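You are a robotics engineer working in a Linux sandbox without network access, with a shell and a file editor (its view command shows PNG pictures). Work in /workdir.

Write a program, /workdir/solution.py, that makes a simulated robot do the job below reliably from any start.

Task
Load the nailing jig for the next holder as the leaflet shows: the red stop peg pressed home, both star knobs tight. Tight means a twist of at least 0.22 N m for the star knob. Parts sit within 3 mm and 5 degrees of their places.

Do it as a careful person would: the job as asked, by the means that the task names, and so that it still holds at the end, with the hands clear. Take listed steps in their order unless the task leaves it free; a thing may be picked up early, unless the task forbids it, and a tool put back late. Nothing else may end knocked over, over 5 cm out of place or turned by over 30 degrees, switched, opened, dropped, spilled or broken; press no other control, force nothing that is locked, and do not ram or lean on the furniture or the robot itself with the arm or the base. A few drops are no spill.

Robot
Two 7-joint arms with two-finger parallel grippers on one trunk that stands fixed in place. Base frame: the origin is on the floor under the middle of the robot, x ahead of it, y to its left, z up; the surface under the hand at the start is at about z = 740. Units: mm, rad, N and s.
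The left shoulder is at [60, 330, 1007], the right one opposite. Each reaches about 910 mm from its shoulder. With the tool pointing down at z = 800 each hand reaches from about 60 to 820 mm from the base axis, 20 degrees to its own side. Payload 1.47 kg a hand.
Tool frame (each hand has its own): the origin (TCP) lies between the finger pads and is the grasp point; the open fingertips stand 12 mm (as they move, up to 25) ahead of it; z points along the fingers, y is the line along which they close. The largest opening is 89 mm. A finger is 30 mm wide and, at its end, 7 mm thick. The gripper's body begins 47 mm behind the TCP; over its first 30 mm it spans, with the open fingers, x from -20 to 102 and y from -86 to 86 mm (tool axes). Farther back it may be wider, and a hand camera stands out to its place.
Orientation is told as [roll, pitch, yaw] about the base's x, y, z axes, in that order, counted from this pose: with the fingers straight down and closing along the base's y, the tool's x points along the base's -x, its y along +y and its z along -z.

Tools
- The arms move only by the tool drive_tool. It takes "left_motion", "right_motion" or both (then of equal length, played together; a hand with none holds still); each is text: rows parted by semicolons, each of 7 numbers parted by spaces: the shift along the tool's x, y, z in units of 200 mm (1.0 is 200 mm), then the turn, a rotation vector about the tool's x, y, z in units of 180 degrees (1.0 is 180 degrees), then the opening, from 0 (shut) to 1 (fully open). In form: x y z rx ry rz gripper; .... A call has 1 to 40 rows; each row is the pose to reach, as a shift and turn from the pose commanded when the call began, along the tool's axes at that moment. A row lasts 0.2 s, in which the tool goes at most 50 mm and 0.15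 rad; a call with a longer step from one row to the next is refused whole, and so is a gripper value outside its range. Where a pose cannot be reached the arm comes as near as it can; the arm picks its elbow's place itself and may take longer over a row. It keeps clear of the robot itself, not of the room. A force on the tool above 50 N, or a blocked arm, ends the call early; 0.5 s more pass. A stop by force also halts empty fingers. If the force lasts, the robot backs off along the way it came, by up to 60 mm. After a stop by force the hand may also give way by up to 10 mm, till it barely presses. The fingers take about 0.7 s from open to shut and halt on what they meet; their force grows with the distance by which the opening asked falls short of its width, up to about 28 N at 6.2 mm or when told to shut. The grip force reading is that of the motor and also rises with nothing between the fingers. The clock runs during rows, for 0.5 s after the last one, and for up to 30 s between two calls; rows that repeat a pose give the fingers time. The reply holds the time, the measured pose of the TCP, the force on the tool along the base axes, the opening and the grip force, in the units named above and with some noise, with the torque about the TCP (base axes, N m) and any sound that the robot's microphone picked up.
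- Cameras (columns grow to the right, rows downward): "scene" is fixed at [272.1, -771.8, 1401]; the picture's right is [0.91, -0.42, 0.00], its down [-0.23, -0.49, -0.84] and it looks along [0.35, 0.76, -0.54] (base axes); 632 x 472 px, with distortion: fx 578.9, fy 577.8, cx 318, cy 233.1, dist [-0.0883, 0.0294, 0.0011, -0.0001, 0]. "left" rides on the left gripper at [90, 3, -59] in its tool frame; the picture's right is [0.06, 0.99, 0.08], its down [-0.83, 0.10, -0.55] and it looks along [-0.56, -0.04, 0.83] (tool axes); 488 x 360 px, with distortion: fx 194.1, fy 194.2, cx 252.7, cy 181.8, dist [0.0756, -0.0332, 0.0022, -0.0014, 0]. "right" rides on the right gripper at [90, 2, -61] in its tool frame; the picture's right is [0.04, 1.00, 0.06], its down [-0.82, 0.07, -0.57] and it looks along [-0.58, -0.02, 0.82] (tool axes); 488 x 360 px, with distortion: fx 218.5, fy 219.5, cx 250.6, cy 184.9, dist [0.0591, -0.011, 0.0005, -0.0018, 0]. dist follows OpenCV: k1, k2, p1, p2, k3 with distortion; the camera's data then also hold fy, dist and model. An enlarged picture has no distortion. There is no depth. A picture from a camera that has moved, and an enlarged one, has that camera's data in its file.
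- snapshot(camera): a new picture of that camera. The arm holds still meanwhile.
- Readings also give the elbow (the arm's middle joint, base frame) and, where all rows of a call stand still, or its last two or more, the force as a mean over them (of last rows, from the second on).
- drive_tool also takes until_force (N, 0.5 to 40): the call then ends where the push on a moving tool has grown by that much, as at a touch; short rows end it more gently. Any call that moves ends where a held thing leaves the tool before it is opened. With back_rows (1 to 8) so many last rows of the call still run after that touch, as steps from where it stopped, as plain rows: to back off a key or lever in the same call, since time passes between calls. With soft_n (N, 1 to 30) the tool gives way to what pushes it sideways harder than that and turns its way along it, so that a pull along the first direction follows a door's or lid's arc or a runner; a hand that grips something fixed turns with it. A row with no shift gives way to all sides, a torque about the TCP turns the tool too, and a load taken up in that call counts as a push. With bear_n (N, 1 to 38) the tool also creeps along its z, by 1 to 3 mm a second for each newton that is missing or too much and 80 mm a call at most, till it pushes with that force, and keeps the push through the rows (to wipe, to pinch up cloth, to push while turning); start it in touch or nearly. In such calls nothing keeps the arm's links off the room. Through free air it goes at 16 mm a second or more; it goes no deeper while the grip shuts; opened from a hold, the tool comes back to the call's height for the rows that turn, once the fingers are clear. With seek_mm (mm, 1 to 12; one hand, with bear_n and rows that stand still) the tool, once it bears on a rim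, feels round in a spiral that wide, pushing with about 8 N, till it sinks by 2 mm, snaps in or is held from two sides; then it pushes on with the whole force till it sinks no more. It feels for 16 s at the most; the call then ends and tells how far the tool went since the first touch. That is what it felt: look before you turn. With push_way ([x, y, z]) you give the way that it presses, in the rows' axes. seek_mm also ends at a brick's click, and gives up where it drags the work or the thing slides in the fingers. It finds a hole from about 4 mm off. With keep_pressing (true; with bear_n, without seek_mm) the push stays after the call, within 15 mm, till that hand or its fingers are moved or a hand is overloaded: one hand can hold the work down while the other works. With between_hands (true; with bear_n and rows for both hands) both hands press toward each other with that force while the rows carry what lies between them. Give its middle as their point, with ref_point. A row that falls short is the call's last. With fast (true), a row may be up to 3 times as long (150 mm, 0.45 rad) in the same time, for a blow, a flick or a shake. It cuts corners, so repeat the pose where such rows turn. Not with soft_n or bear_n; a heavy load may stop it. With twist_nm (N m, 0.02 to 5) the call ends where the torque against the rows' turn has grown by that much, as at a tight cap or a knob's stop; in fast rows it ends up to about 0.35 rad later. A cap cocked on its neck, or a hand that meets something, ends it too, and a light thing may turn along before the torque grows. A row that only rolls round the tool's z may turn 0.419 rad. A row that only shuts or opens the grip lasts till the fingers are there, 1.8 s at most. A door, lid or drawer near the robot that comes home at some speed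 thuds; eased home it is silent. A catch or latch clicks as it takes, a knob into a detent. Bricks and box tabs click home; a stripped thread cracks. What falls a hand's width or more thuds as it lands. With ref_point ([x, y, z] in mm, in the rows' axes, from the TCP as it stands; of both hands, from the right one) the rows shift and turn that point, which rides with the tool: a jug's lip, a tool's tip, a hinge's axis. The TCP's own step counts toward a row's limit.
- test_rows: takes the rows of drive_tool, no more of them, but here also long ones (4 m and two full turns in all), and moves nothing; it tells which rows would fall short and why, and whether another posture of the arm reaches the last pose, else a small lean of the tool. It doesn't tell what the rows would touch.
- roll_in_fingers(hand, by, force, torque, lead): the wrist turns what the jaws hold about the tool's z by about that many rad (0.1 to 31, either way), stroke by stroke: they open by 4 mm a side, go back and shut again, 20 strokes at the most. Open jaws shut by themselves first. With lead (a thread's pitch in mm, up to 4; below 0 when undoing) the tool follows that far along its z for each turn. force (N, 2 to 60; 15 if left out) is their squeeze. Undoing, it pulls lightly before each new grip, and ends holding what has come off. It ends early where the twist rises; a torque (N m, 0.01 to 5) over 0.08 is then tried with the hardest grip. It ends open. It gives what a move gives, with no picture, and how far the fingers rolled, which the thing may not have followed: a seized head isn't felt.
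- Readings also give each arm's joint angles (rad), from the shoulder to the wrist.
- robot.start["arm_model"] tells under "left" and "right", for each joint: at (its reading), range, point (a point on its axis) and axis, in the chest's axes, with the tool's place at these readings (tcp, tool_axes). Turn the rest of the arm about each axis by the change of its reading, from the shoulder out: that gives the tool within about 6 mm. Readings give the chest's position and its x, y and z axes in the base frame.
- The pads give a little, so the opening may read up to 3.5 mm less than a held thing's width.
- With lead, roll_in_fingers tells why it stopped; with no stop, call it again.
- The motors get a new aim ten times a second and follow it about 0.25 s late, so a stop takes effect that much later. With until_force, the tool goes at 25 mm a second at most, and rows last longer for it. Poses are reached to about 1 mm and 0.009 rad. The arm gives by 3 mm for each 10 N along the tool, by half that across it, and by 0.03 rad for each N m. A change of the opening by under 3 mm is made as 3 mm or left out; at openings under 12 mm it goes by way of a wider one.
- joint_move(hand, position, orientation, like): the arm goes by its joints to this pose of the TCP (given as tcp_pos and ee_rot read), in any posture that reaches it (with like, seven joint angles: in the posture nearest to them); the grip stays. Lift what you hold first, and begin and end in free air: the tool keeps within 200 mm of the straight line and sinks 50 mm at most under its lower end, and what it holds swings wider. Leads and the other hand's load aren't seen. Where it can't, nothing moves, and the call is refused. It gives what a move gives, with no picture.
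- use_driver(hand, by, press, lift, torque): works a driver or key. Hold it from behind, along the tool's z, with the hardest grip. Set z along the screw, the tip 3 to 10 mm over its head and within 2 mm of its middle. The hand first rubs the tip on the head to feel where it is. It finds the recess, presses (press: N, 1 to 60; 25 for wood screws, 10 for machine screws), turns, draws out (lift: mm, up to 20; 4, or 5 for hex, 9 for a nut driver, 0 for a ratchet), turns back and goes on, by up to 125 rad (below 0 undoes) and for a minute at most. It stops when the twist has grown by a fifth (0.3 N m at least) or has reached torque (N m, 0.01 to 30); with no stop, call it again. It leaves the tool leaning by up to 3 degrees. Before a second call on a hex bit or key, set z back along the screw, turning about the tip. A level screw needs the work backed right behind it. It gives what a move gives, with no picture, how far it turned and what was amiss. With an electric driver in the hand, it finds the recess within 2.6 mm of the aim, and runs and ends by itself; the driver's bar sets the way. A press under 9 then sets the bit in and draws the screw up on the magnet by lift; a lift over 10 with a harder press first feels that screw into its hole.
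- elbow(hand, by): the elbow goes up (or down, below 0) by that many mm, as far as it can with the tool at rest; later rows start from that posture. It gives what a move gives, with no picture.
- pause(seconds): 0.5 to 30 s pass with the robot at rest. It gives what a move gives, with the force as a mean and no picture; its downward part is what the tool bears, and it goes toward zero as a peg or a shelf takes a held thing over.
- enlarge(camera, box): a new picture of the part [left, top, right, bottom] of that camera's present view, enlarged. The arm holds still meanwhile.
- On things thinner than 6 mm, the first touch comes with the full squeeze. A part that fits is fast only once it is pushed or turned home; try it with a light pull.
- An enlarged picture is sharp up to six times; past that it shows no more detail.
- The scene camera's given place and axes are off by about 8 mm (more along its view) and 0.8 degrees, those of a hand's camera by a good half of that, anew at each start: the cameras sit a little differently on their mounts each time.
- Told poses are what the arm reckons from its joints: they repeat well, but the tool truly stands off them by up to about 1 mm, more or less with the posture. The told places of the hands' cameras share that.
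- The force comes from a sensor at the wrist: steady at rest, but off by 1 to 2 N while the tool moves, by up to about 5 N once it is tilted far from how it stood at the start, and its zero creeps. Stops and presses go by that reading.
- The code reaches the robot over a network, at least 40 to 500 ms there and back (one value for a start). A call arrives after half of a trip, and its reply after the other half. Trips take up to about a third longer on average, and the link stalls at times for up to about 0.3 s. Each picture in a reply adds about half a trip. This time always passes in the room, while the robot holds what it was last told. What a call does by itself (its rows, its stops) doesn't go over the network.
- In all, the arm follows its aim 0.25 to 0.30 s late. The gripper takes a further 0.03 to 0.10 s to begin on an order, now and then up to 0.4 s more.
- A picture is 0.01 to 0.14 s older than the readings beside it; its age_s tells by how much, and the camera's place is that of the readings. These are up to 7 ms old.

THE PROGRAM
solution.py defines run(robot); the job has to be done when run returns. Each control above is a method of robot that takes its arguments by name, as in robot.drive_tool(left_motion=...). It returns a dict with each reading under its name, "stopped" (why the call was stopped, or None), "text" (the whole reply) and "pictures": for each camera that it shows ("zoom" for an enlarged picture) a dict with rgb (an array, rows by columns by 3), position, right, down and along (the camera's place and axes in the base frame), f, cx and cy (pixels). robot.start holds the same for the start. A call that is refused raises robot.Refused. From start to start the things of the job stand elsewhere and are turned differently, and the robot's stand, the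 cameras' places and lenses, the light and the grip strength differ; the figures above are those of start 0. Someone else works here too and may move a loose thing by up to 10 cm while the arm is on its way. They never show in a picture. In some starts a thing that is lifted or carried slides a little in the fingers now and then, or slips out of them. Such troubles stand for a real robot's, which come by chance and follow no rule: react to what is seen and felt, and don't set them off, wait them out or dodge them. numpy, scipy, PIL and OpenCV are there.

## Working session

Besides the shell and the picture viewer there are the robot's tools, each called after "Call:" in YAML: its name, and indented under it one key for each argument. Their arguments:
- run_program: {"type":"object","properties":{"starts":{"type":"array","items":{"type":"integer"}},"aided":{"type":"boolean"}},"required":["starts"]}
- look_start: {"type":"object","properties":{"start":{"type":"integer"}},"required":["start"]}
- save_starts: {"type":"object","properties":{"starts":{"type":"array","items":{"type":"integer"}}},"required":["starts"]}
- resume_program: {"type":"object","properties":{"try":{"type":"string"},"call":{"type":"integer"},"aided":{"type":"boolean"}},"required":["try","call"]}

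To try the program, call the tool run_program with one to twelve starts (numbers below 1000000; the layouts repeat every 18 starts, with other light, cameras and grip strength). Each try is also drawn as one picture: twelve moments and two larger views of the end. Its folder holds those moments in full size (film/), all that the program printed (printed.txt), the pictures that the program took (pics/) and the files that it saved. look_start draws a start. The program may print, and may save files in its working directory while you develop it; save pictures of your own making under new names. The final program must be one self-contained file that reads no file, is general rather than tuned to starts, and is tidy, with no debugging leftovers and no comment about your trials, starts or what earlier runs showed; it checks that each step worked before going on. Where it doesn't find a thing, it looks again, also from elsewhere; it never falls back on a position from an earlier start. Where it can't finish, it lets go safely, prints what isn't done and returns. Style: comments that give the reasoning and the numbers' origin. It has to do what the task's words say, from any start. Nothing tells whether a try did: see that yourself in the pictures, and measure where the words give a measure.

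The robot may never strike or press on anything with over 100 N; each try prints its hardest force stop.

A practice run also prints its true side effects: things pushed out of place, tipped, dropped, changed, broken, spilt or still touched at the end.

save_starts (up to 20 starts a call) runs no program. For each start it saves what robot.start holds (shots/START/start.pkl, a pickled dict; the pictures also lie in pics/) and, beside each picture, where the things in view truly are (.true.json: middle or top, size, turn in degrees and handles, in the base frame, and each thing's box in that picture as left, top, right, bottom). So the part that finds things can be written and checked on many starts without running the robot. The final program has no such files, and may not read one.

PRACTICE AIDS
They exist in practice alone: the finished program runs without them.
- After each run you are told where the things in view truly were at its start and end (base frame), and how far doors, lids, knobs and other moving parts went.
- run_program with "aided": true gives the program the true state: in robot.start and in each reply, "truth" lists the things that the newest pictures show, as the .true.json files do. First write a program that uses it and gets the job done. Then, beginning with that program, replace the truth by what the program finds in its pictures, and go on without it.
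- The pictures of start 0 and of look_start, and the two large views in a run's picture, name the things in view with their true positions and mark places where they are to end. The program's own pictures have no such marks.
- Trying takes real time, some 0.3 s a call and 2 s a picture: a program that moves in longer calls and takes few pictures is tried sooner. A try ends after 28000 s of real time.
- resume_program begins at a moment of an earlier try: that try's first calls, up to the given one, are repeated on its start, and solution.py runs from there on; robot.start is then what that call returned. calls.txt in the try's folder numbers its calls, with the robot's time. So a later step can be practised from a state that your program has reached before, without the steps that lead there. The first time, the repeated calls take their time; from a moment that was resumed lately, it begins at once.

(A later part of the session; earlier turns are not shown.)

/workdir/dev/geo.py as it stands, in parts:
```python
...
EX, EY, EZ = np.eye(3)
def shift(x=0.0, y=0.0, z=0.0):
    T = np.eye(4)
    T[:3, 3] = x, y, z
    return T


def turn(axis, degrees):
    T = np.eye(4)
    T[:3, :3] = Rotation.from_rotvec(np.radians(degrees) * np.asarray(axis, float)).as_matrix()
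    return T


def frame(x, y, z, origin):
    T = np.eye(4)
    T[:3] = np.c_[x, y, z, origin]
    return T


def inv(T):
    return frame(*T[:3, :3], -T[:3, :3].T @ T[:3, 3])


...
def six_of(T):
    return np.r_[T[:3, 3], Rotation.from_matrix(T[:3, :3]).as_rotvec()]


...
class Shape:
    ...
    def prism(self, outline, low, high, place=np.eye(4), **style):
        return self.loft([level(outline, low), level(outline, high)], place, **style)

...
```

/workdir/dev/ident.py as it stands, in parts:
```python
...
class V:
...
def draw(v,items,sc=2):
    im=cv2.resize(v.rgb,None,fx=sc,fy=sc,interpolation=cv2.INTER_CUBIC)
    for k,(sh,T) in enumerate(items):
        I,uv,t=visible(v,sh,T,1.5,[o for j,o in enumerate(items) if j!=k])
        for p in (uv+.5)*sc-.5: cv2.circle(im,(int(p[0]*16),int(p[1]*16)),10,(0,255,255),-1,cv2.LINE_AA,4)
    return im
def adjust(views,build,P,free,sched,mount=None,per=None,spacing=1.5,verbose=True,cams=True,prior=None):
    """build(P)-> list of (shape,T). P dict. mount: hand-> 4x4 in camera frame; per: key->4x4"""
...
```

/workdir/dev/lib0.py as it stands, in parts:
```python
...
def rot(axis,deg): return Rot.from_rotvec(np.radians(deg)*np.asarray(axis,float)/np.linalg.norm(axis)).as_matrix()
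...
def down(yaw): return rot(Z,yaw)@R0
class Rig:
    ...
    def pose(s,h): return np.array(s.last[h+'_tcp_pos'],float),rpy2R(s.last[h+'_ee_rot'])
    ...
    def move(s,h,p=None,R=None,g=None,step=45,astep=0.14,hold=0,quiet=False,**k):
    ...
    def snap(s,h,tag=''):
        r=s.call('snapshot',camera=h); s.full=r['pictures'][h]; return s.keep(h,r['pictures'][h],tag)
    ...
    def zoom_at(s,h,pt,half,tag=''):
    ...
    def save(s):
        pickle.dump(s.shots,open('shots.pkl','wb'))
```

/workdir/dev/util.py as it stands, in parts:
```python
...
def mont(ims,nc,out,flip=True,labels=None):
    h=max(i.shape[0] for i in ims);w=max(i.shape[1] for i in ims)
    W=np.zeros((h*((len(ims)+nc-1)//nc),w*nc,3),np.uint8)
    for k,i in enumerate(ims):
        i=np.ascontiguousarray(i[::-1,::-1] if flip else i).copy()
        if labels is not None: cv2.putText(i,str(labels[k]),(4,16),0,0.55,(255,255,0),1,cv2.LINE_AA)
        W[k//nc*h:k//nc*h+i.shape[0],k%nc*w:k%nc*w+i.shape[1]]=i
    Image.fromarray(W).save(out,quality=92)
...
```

View /workdir/dev/a.png

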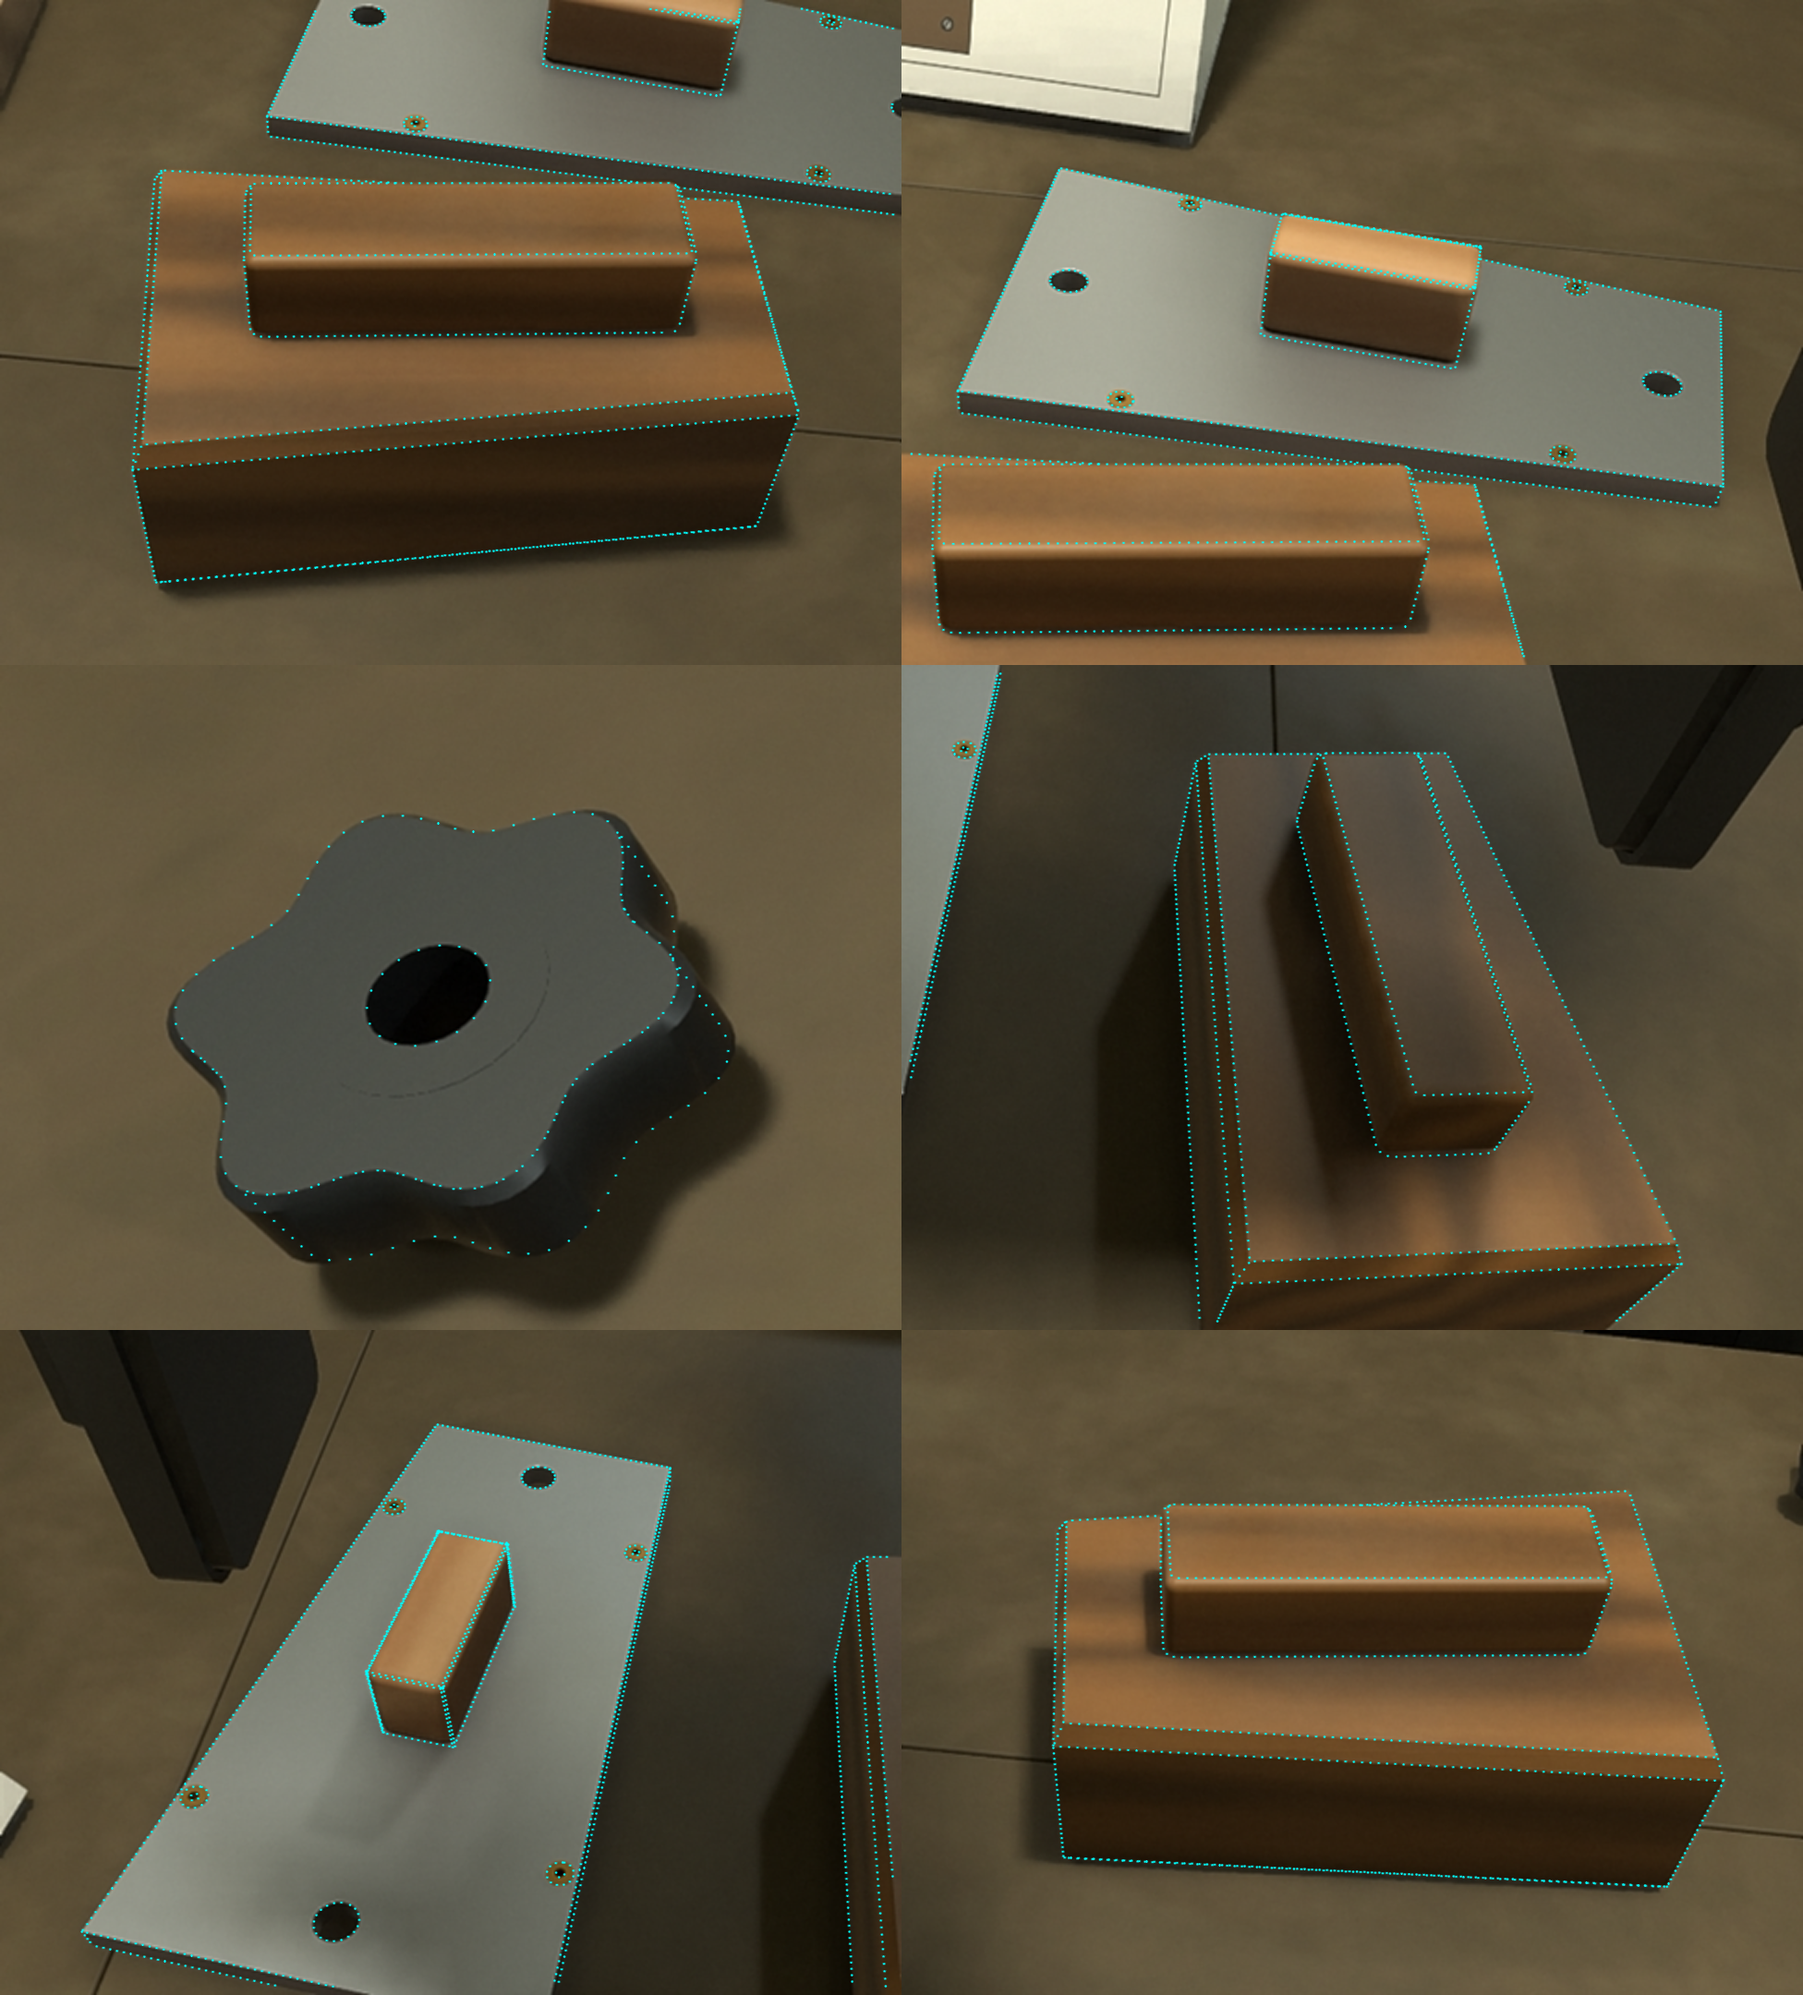

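```bash
cd /workdir; cat > dev/e3.py <<'E'
def run(robot):
    g=Rig(robot)
    g.move('left',[600,40,900],down(0))
    g.move('right',[560,-190,960],down(60))
    def own(h,tag):
        P,R=g.pose(h); o=g.last[h+'_opening']
        g.snap(h,'full')
        g.zoom_at(h,P+R@[0,0,0],80,tag)
        for s in(-1,1): g.zoom_at(h,P+R@[0,s*(o/2+3),5],32,tag)
    for o in (1,.7,.4,.2,.08):
        g.move('left',g=o); own('left','own'); g.zoom_at('right',g.pose('left')[0]+[0,0,10],70,'cross'); g.shots[-1]['other']=(g.pose('left'),g.last['left_opening'])
    for o in (1,.2):
      for yaw in (45,100,150)[::1 if o==1 else -1]:
        g.move('left',[600,40,900],down(yaw),g=o)
        g.zoom_at('left',g.pose('left')[0],80,'own')
        for half,dz in((70,10),(170,80)):
            g.zoom_at('right',g.pose('left')[0]+[0,0,dz],half,'cross' if half<100 else 'body'); g.shots[-1]['other']=(g.pose('left'),g.last['left_opening'])
    g.move('left',[480,250,1050],down(0),g=1)
    g.move('right',[600,-30,900],down(0))
    for o in (1,.2):
        g.move('right',g=o); own('right','own')
    J=np.array([652,-5,780.])
    for h,park in(('right',[450,-300,1050]),('left',[480,250,1050])):
        for R,p in((rot(Y,-30)@down(0),[600,0,900]),(rot(Y,20)@down(0),[560,0,920]),(rot(X,25)@down(0),[560,0,920]),(rot(X,-25)@down(0),[560,0,920])):
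            g.move(h,p,R,g=1); g.zoom_at(h,J,150,'jig')
        g.move(h,park,down(0))
    g.save()
E
cat dev/lib0.py dev/e3.py > solution.py
```

```text
(no output)
```

Call:
run_program:
  starts: [0]
  aided: true

```text
start 0: the program ran to its end; ended at 96 s after 86 calls; force stops 0; side effects: none; picture: runs/005_start0/film.png
truly, at the start (base frame, mm): side slat middle [616.0, 279.0, 772.0], turned -78.0 degrees; side slat middle [572.0, 270.0, 772.0], turned -78.0 degrees; tapered core middle [560.0, -251.0, 769.0], turned -83.0 degrees; face slat middle [661.0, 287.0, 790.0], turned -78.0 degrees; nail guide middle [689.0, -293.0, 754.0], turned -99.0 degrees; stop peg middle [476.0, 114.0, 797.0], turned 86.0 degrees; star knob middle [465.0, 6.0, 748.0], turned -91.0 degrees; star knob middle [467.0, -121.0, 748.0], turned -114.0 degrees; peg block middle [476.0, 114.0, 751.0], turned -60.0 degrees
truly, at the end (base frame, mm): side slat middle [616.0, 279.0, 772.0], turned -78.0 degrees; side slat middle [572.0, 270.0, 772.0], turned -78.0 degrees; tapered core middle [560.0, -251.0, 769.0], turned -83.0 degrees; face slat middle [661.0, 287.0, 790.0], turned -78.0 degrees; nail guide middle [689.0, -293.0, 754.0], turned -99.0 degrees; stop peg middle [476.0, 114.0, 797.0], turned 86.0 degrees; star knob middle [465.0, 6.0, 748.0], turned -91.0 degrees; star knob middle [467.0, -121.0, 748.0], turned -114.0 degrees; peg block middle [476.0, 114.0, 751.0], turned -60.0 degrees; slat stand middle [616.0, 278.0, 752.0], turned -78.0 degrees
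  0.06  0.  ] F [0.1, -0.6, 0.2] M [0.09, 0.01, 0.01] op 17.3 0.0 t 41.2 stop None dt 0.8
move left [600.  40. 900.] err [-0.2  0.1  0.4] [-0.    0.   -0.08] F [0.1, -0.4, 0.3] M [0.06, 0.01, 0.0] op 17.3 0.1 t 45.4 stop None dt 1.1
move left [600.  40. 900.] err [-0.2  0.1  0.4] [-0.   -0.16 -0.02] F [0.3, -0.5, 0.2] M [0.08, 0.05, 0.0] op 17.3 0.0 t 49.5 stop None dt 1.1
move left [ 480.  250. 1050.] err [ 0.3 -0.5 -0.1] [-0.11  0.11  0.17] F [-0.2, -0.5, 0.1] M [0.07, -0.03, 0.0] op 88.8 0.1 t 54.4 stop None dt 1.4
move right [600. -30. 900.] err [-0.7  0.1 -0.4] [ 0.   -0.23  0.29] F [-0.3, 0.1, 0.2] M [-0.01, -0.04, 0.0] op 88.8 0.0 t 57.7 stop None dt 1.7
move right [600. -30. 900.] err [-0.7  0.1 -0.2] [ 0.   -0.23  0.29] F [-0.3, 0.0, 0.3] M [-0.01, -0.04, 0.01] op 88.8 0.1 t 58.8 stop None dt 0.6
move right [600. -30. 900.] err [-0.7  0.1 -0.1] [0.23 0.23 0.29] F [0.2, 0.2, 0.2] M [-0.03, 0.03, 0.0] op 17.6 0.0 t 63.0 stop None dt 0.8
move right [600.   0. 900.] err [-0.5 -0.4 -0.3] [ 0.25 -0.08  0.14] F [-1.1, -0.7, -0.5] M [0.09, -0.18, 0.04] op 88.8 0.0 t 67.4 stop None dt 1.0
move right [560.   0. 920.] err [ 2.2  0.2 -1.3] [ 0.39 -3.5   0.16] F [0.5, 0.7, 0.7] M [-0.1, 0.05, 0.03] op 88.3 0.1 t 71.0 stop None dt 1.4
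move right [560.   0. 920.] err [ 1.7  0.2 -0.8] [ 0.22 -3.9   0.18] F [-1.2, 0.9, 0.3] M [-0.16, -0.16, -0.09] op 88.8 0.0 t 73.3 stop None dt 0.9
move right [560.   0. 920.] err [ 2.2 -0.4 -1.1] [ 9.99 -3.7   0.44] F [0.4, -0.4, -0.1] M [0.05, 0.06, -0.01] op 88.8 0.1 t 76.3 stop None dt 1.2
move right [ 450. -300. 1050.] err [ -1.  -17.4 -63.1] [10.09 -3.57  0.72] F [-0.4, 0.2, 0.2] M [-0.04, -0.06, -0.02] op 88.3 0.1 t 80.2 stop None dt 1.7
   TEXT ["right joints allow a turn about the tool's z of: [6.109, -0.873]"]
move left [600.   0. 900.] err [0.4 1.9 0.2] [-0.15  0.03  0.14] F [-1.2, -0.2, 0.5] M [0.02, -0.13, 0.0] op 88.8 0.0 t 83.6 stop None dt 1.6
move left [560.   0. 920.] err [ 0.   0.9 -0.2] [-0.11 -0.18 -0.08] F [1.1, -0.2, 0.6] M [0.04, 0.13, -0.02] op 88.8 0.0 t 87.3 stop None dt 1.5
move left [560.   0. 920.] err [0.4 0.8 0.3] [-0.02 -0.11 -0.11] F [0.7, -0.5, 0.0] M [0.07, 0.09, 0.04] op 88.8 0.0 t 89.8 stop None dt 1.0
move left [560.   0. 920.] err [-0.4 -0.8  0.6] [ 0.02  0.11 -0.11] F [-0.2, -0.7, 1.1] M [0.13, -0.02, 0.02] op 88.8 0.1 t 92.8 stop None dt 1.2
move left [ 480.  250. 1050.] err [-0.3  0.7  0.7] [-0.29 -0.23  0.11] F [-0.3, -0.4, 0.5] M [0.04, -0.03, -0.01] op 88.8 0.0 t 95.8 stop None dt 1.3
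```

```bash
cd /workdir/dev; python3 - <<'E'
from util import *
S=pickle.load(open('../runs/005_start0/shots.pkl','rb'))
def m(tags,out,nc=4,n=99):
    I=[i for i,s in enumerate(S) if s['tag'] in tags][:n]; mont([(255*(S[i]['rgb']/255)**.6).astype(np.uint8) for i in I],nc,out,labels=I)
m(['own'],'a.png',3,9); m(['cross','body'],'b.png',4,16)
E
```

```text
(no output)
```

View /workdir/dev/a.png

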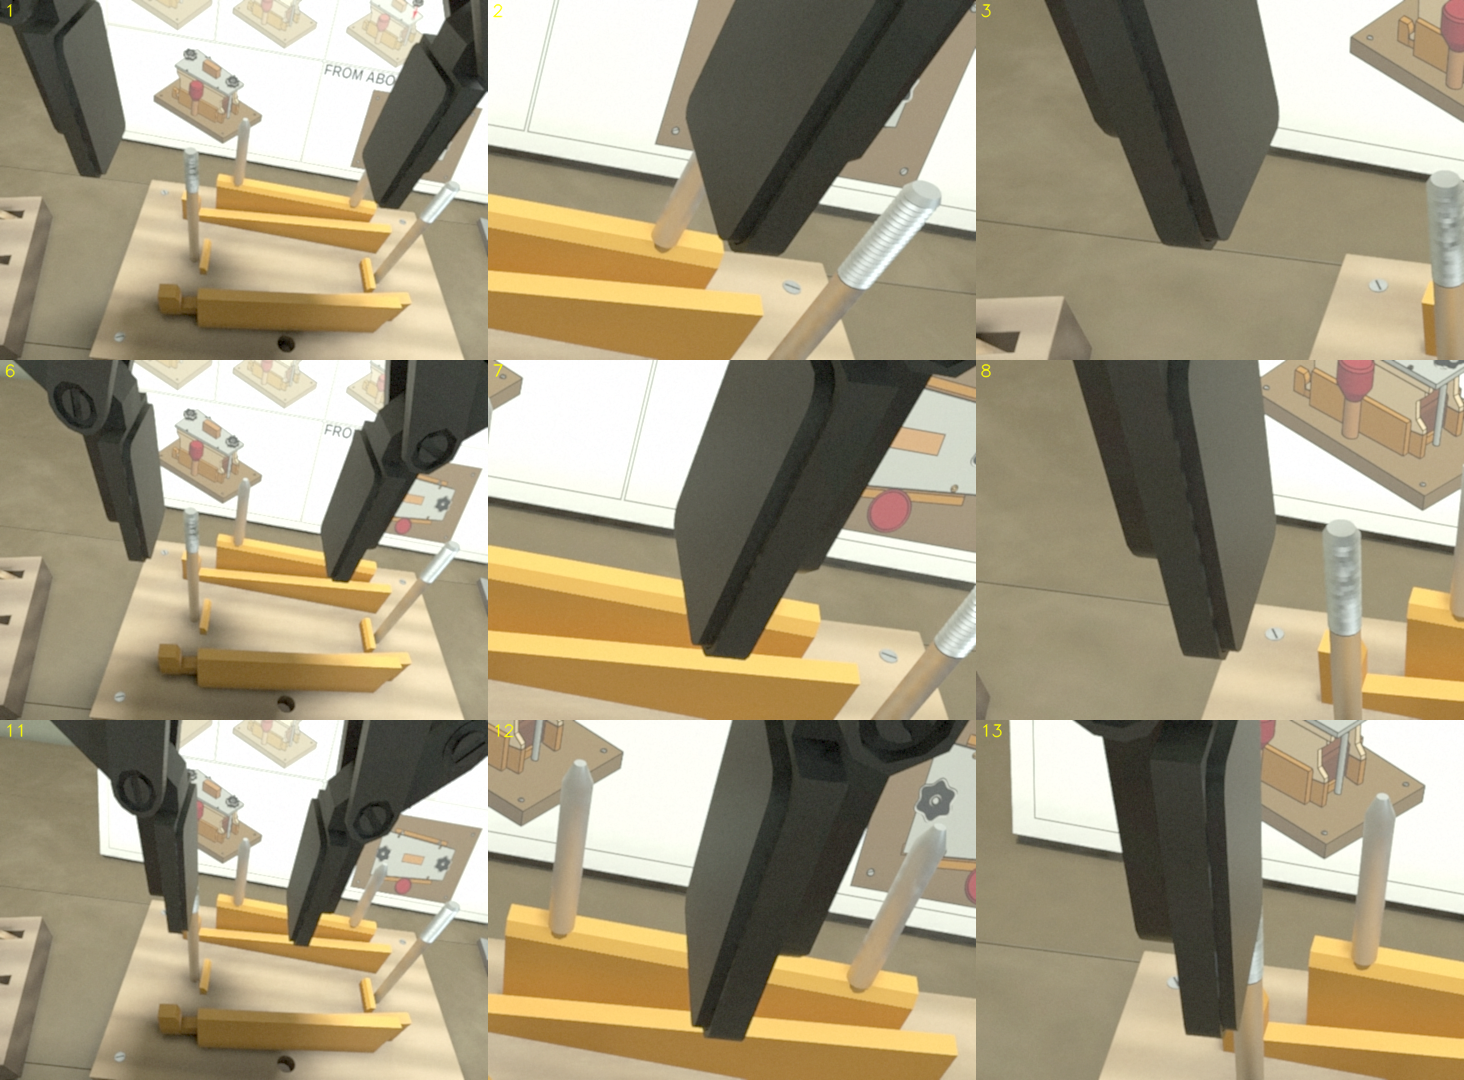

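View /workdir/dev/b.png

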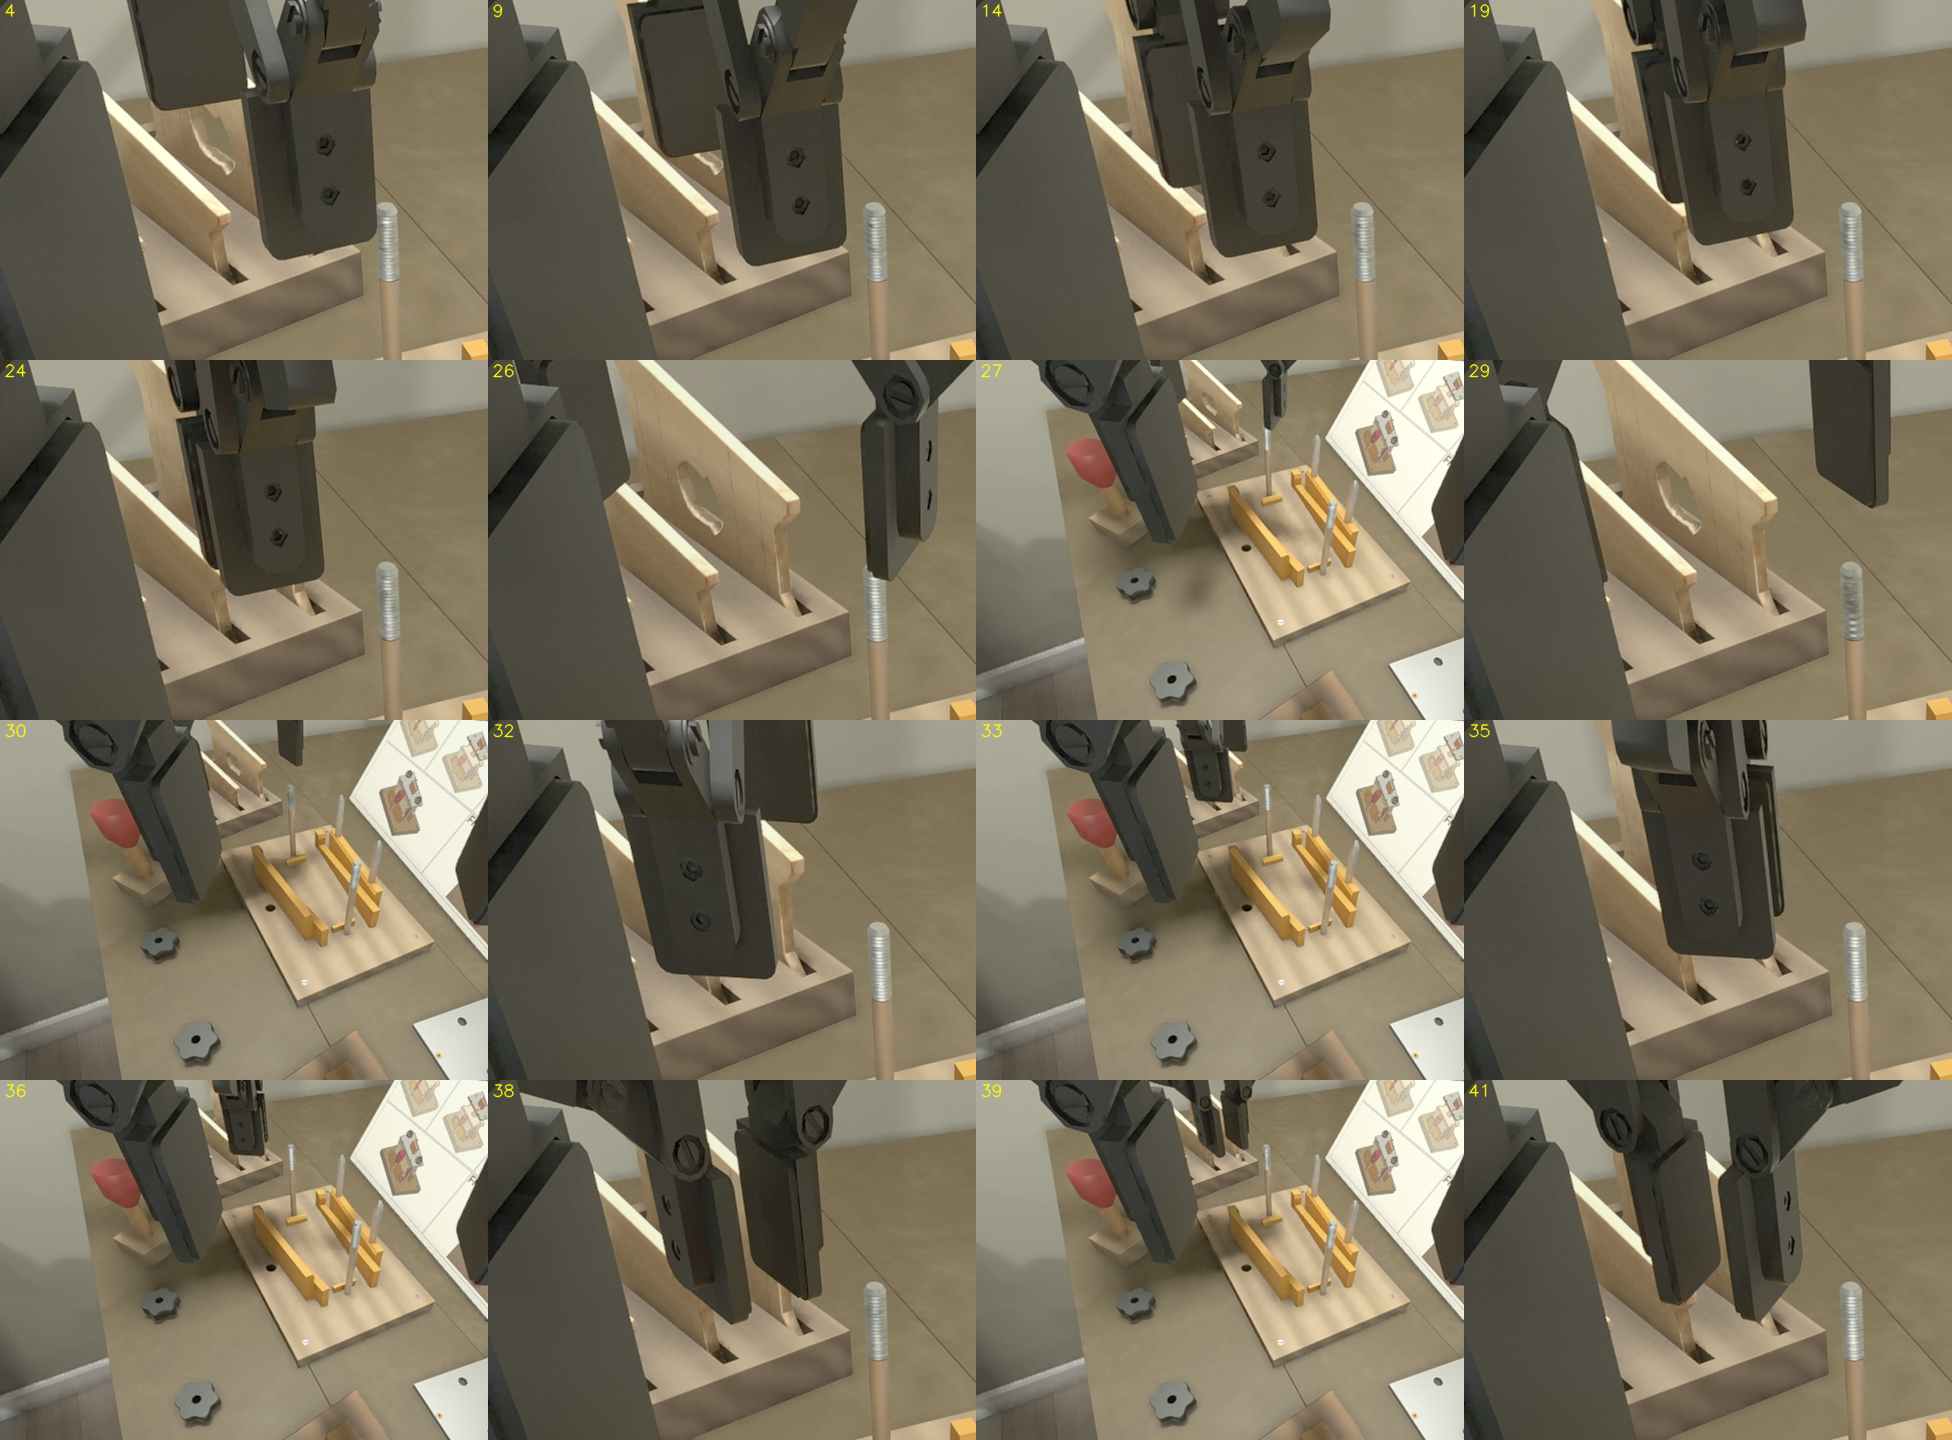

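```bash
cd /workdir/dev; grep -n "err" ../runs/005_start0/printed.txt | sed -n 1,8p | cut -c1-170; cat > idfing.py <<'E'
from ident import *
import idjig2
S=pickle.load(open('../runs/005_start0/shots.pkl','rb'))
P,mount,per=pickle.load(open('jig1.pkl','rb'))
views=idjig2.views+[V(s) for s in S if s['tag']=='jig']
P,mount,per=adjust(views,idjig2.jig,P,['x','y','z','yaw'],[3,2],mount,per,verbose=False,spacing=3.)
P,mount,per=adjust(views,idjig2.jig,P,list(P),[1,1,.7],mount,per,prior=dict(z=10),spacing=3.)
pickle.dump((P,mount,per),open('jig2.pkl','wb'))
print(np.round([np.r_[six_of(v)[:3],np.degrees(six_of(v)[3:])] for v in per.values()],2))
E
python3 idfing.py; cat > idfing2.py <<'E'
from ident import *
S=pickle.load(open('../runs/005_start0/shots.pkl','rb'))
PJ,mount,per=pickle.load(open('jig2.pkl','rb'))
XZ=frame(EX,EZ,-EY,[0,0,0])
def tip(o): return np.sqrt(55**2-(35.465-(88.8-o)/2)**2)-42.04
def rr(w,z0,z1,r):
    a=np.radians([0,30,60,90])
    return np.r_[[(-w,z0),(w,z0)],np.c_[w-r+r*np.cos(a),z1-r+r*np.sin(a)],np.c_[-w+r-r*np.sin(a),z1-r+r*np.cos(a)]]
def fingers(g,o):
    sh=Shape()
    for s in(0,180):
        F=turn(EZ,s)@shift(0,-o/2-g.dy,g.zt+tip(o))@XZ
        sh.prism(rr(g.pw,-44,-g.pd,g.pr),0,g.pt,F,smooth=range(2,10))
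        sh.prism(rr(g.w,-44,0,g.r),g.pt,g.t,F,smooth=range(2,10))
        sh.prism(rr(g.rw,-44,-g.rd,g.rr),g.t,g.rt,F,smooth=range(2,10))
    return sh
# all views in the frame of the watched hand, one copy of the fingers for each opening, far apart
views=[];ops=[]
for s in S:
    if s['tag'] not in('own','cross'): continue
    v=V(s)
    if s['tag']=='own': T=frame(*s['R'].T,s['tcp']); o=s['opening']
    else: (p,R),o=s['other']; T=frame(*R.T,p)
    if o not in ops: ops.append(o)
    v.T0=shift(0,5000*ops.index(o),0)@inv(T)@v.T0; v.key=(s['tag'],)+v.key+(o,); v.o=o; views.append(v)
print(ops)
def build(P):
    g=type('P',(),P); return [(fingers(g,o),shift(0,5000*k,0)) for k,o in enumerate(ops)]
P=dict(dy=0.,zt=12.,pw=15.,pd=1.,pr=3.,pt=2.,w=16.,r=4.,t=7.,rw=8.,rd=8.,rr=4.,rt=11.)
P,m,pe=adjust(views,build,P,list(P),[2,1.5,1,.7,.7,.5],dict(mount),{},spacing=1.)
print(np.round([np.r_[six_of(v)[:3],np.degrees(six_of(v)[3:])] for v in pe.values()],2))
for v in views: v.rgb=(255*(v.rgb/255)**.6).astype(np.uint8)
mont([draw(views[i],build(P),2) for i in (1,2,3,9,27,29)],2,'a.png')
E
python3 idfing2.py
```

```text
1:move left [600.  40. 900.] err [ 0.3  0.9 -0.6] [-0.    0.23  0.11] F [0.0, -0.5, -0.4] M [0.08, -0.01, -0.01] op 88.8 0.0 t 2.4 stop None dt 1.1
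2:move right [ 560. -190.  960.] err [-6.2 -2.4  5.9] [-0.16 -0.04 -2.42] F [0.1, -0.1, -0.1] M [0.01, 0.02, 0.0] op 88.8 0.2 t 5.7 stop None dt 1.7
4:move left [600.  40. 900.] err [ 0.   0.5 -0.2] [-0.11 -0.    0.11] F [0.2, -0.2, 0.0] M [0.02, 0.01, 0.0] op 88.8 0.0 t 7.0 stop None dt 0.8
5:move left [600.  40. 900.] err [ 0.   0.6 -0.2] [-0.11 -0.    0.11] F [0.2, -0.4, -0.1] M [0.06, 0.03, 0.0] op 62.1 0.2 t 11.3 stop None dt 0.7
6:move left [600.  40. 900.] err [ 0.   0.6 -0.2] [-0.11 -0.    0.11] F [0.2, -0.1, -0.2] M [0.0, 0.03, 0.0] op 35.9 0.1 t 15.7 stop None dt 0.6
7:move left [600.  40. 900.] err [ 0.   0.6 -0.2] [-0.11 -0.    0.11] F [0.1, -0.3, 0.0] M [0.03, 0.01, 0.0] op 18.1 0.1 t 20.0 stop None dt 0.7
8:move left [600.  40. 900.] err [-0.1  0.6 -0.2] [-0.11 -0.    0.11] F [0.2, -0.3, -0.2] M [0.04, 0.03, 0.0] op 8.1 0.2 t 24.4 stop None dt 0.7
9:move left [600.  40. 900.] err [0.3 0.5 0.3] [-0.08 -0.08  0.03] F [-0.2, 0.0, 0.2] M [0.01, -0.04, 0.0] op 88.3 0.1 t 29.4 stop None dt 1.0
R 1 n 43713 inl 0.90 rms 0.123
R 1 n 43715 inl 0.90 rms 0.123
R 0.7 n 43708 inl 0.90 rms 0.123
x=652.19(0.14), y=-4.84(0.14), z=758.40(0.58), yaw=-91.55(0.07), L=125.87(0.26), W=85.81(0.18), th=18.00(0.11), sr=3.09(0.04), sx=111.05(0.23), sy=70.71(0.15), hr=6.09(0.04), hx=0.08(0.05), hy=-62.81(0.14), y0=33.75(0.07), al=4.72(0.01), r0=-75.73(0.17), r1=78.23(0.16), rz0=7.82(0.04), rz1=27.21(0.07), rw=8.75(0.02), b0=-89.15(0.18), b1=-75.67(0.16), bz=23.15(0.07), bcz=5.21(0.13), bcx=2.35(0.06), bw0=-0.77(0.03), bw1=9.41(0.03), f0=8.62(0.02), f1=18.56(0.04), fz=38.34(0.08), fcx=2.20(0.02), fcz=4.14(0.03), fu0=-62.90(0.13), fu1=62.16(0.13), e0=61.14(0.13), e1=66.72(0.14), ez=9.07(0.05), ecx=1.86(0.03), ecz=3.20(0.08), ew=14.17(0.04), tr=3.81(0.01), tz=96.23(0.20), tcz=1.89(0.09),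 tr2=3.02(0.03), tx0=72.62(0.15), tx1=72.60(0.15), pr=3.98(0.02), pz=88.98(0.20), pcz=5.29(0.18), pr2=1.51(0.04), pu0=46.58(0.10), pu1=44.50(0.10), pw=12.94(0.04)
left [ 2.34 -4.76 -1.54] [-0.12 -0.48  0.33] sd [0.21 0.33 0.45]
right [ 1.95  4.63 -3.13] [ 0.16  0.06 -0.07] sd [0.27 0.38 0.46]
per view 0.90 0.96 0.98 0.87 0.98 0.95 0.82 0.96 0.93 0.84 0.98 0.91 0.93 0.99 0.98 0.88 0.99 0.96 0.89 0.98 0.96 0.89 0.96 0.94 0.87 0.96 0.95 0.93 0.97 0.96 0.87 0.98 0.95 0.89 0.98 0.97 0.82 0.95 0.87 0.78 0.95 0.88 0.81 0.95 0.97 0.89 0.86 0.83 0.87 0.90 0.82 0.79 0.81
[[-0.19  0.01  0.07 -0.01 -0.03  0.02]
 [ 0.23 -0.07  0.01 -0.02  0.03  0.  ]
 [-0.17 -0.03 -0.02  0.01 -0.04 -0.  ]
 [ 0.24  0.15 -0.    0.05  0.06  0.02]
 [-0.16 -0.11 -0.23  0.07 -0.01  0.01]
 [ 0.2  -0.25  0.24  0.06 -0.02 -0.06]
 [-0.14 -0.19 -0.17  0.06  0.02 -0.02]
 [ 0.05  0.07 -0.16  0.03 -0.01 -0.01]
 [ 0.04  0.15  0.03 -0.01 -0.02  0.01]
 [-0.06 -0.15  0.38 -0.03 -0.02 -0.01]
 [-0.07  0.04 -0.11  0.02 -0.01  0.02]
 [-0.1   0.09 -0.13 -0.02 -0.05 -0.05]
 [ 0.31 -0.14  0.17 -0.03  0.02 -0.01]
 [-0.11  0.26  0.28 -0.09  0.01  0.02]
 [-0.03  0.05  0.05 -0.08  0.    0.03]
 [ 0.1   0.34 -0.22 -0.02  0.01  0.  ]
 [-0.21 -0.1  -0.02  0.02  0.01  0.02]
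 [-0.17 -0.14 -0.32 -0.   -0.04  0.03]
 [ 0.33  0.04  0.38 -0.02  0.04 -0.02]
 [ 0.04  0.23 -0.22 -0.01  0.01  0.03]
 [-0.06 -0.07  0.02  0.02  0.01 -0.03]
 [ 0.03 -0.02  0.03  0.01  0.02 -0.  ]
 [-0.01 -0.16 -0.1  -0.01  0.    0.01]]
[88.8, 62.1, 35.9, 18.1, 8.1, 88.3, 17.3, 17.6]
R 2 n 24731 inl 0.62 rms 0.155
R 1.5 n 24463 inl 0.62 rms 0.151
R 1 n 24456 inl 0.62 rms 0.147
R 0.7 n 24433 inl 0.62 rms 0.145
R 0.7 n 24459 inl 0.62 rms 0.145
R 0.5 n 24440 inl 0.62 rms 0.146
dy=0.03(0.02), zt=12.55(2.26), pw=14.57(0.03), pd=1.09(0.06), pr=2.70(0.16), pt=1.97(0.02), w=15.89(0.02), r=3.59(0.11), t=6.88(0.02), rw=7.93(0.06), rd=8.36(0.37), rr=4.75(0.69), rt=10.76(0.09)
left [ 2.14 -4.73 -0.95] [ 0.1  -0.42  0.18] sd [0.27 1.28 1.88]
right [ 1.52  3.85 -1.  ] [-0.09  0.09 -0.15] sd [0.27 1.34 1.86]
per view 0.63 0.93 0.89 0.63 0.60 0.85 0.92 0.57 0.63 0.80 0.85 0.49 0.67 0.88 0.85 0.42 0.66 0.85 0.83 0.45 0.65 0.45 0.62 0.40 0.67 0.56 0.62 0.46 0.64 0.48 0.64 0.46 0.55 0.84 0.87 0.66 0.75 0.77
[[-0.    0.03  0.09  0.    0.    0.  ]
 [ 0.08  0.1  -0.13 -0.02  0.01  0.02]
 [-0.06  0.05  0.03 -0.   -0.    0.01]
 [-0.01  0.09  0.09 -0.   -0.    0.01]
 [-0.17  0.06 -0.05 -0.01  0.   -0.02]
 [-0.44  0.41  0.34 -0.01  0.01 -0.07]
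 [-0.04  0.    0.17  0.01  0.    0.  ]
 [ 0.11 -0.03 -0.19  0.   -0.03 -0.  ]
 [ 0.11  0.   -0.21  0.   -0.02 -0.01]
 [ 0.06  0.15  0.21 -0.   -0.01 -0.01]
 [ 0.06  0.01 -0.36 -0.01  0.   -0.  ]
 [ 0.    0.04  0.02 -0.01 -0.    0.01]
 [ 0.02 -0.15 -0.03  0.01  0.01  0.01]
 [-0.17 -0.07  0.18  0.01 -0.01 -0.03]
 [ 0.41 -0.04  0.13  0.01  0.03  0.01]
 [-0.2   0.02 -0.17 -0.01  0.02 -0.01]
 [-0.62 -0.07  0.21  0.    0.01  0.04]
 [ 0.24  0.09  0.21 -0.    0.02 -0.01]
 [ 0.34 -0.34  0.47  0.03 -0.02  0.02]
 [ 0.32 -0.36 -1.03  0.01  0.    0.01]]
```

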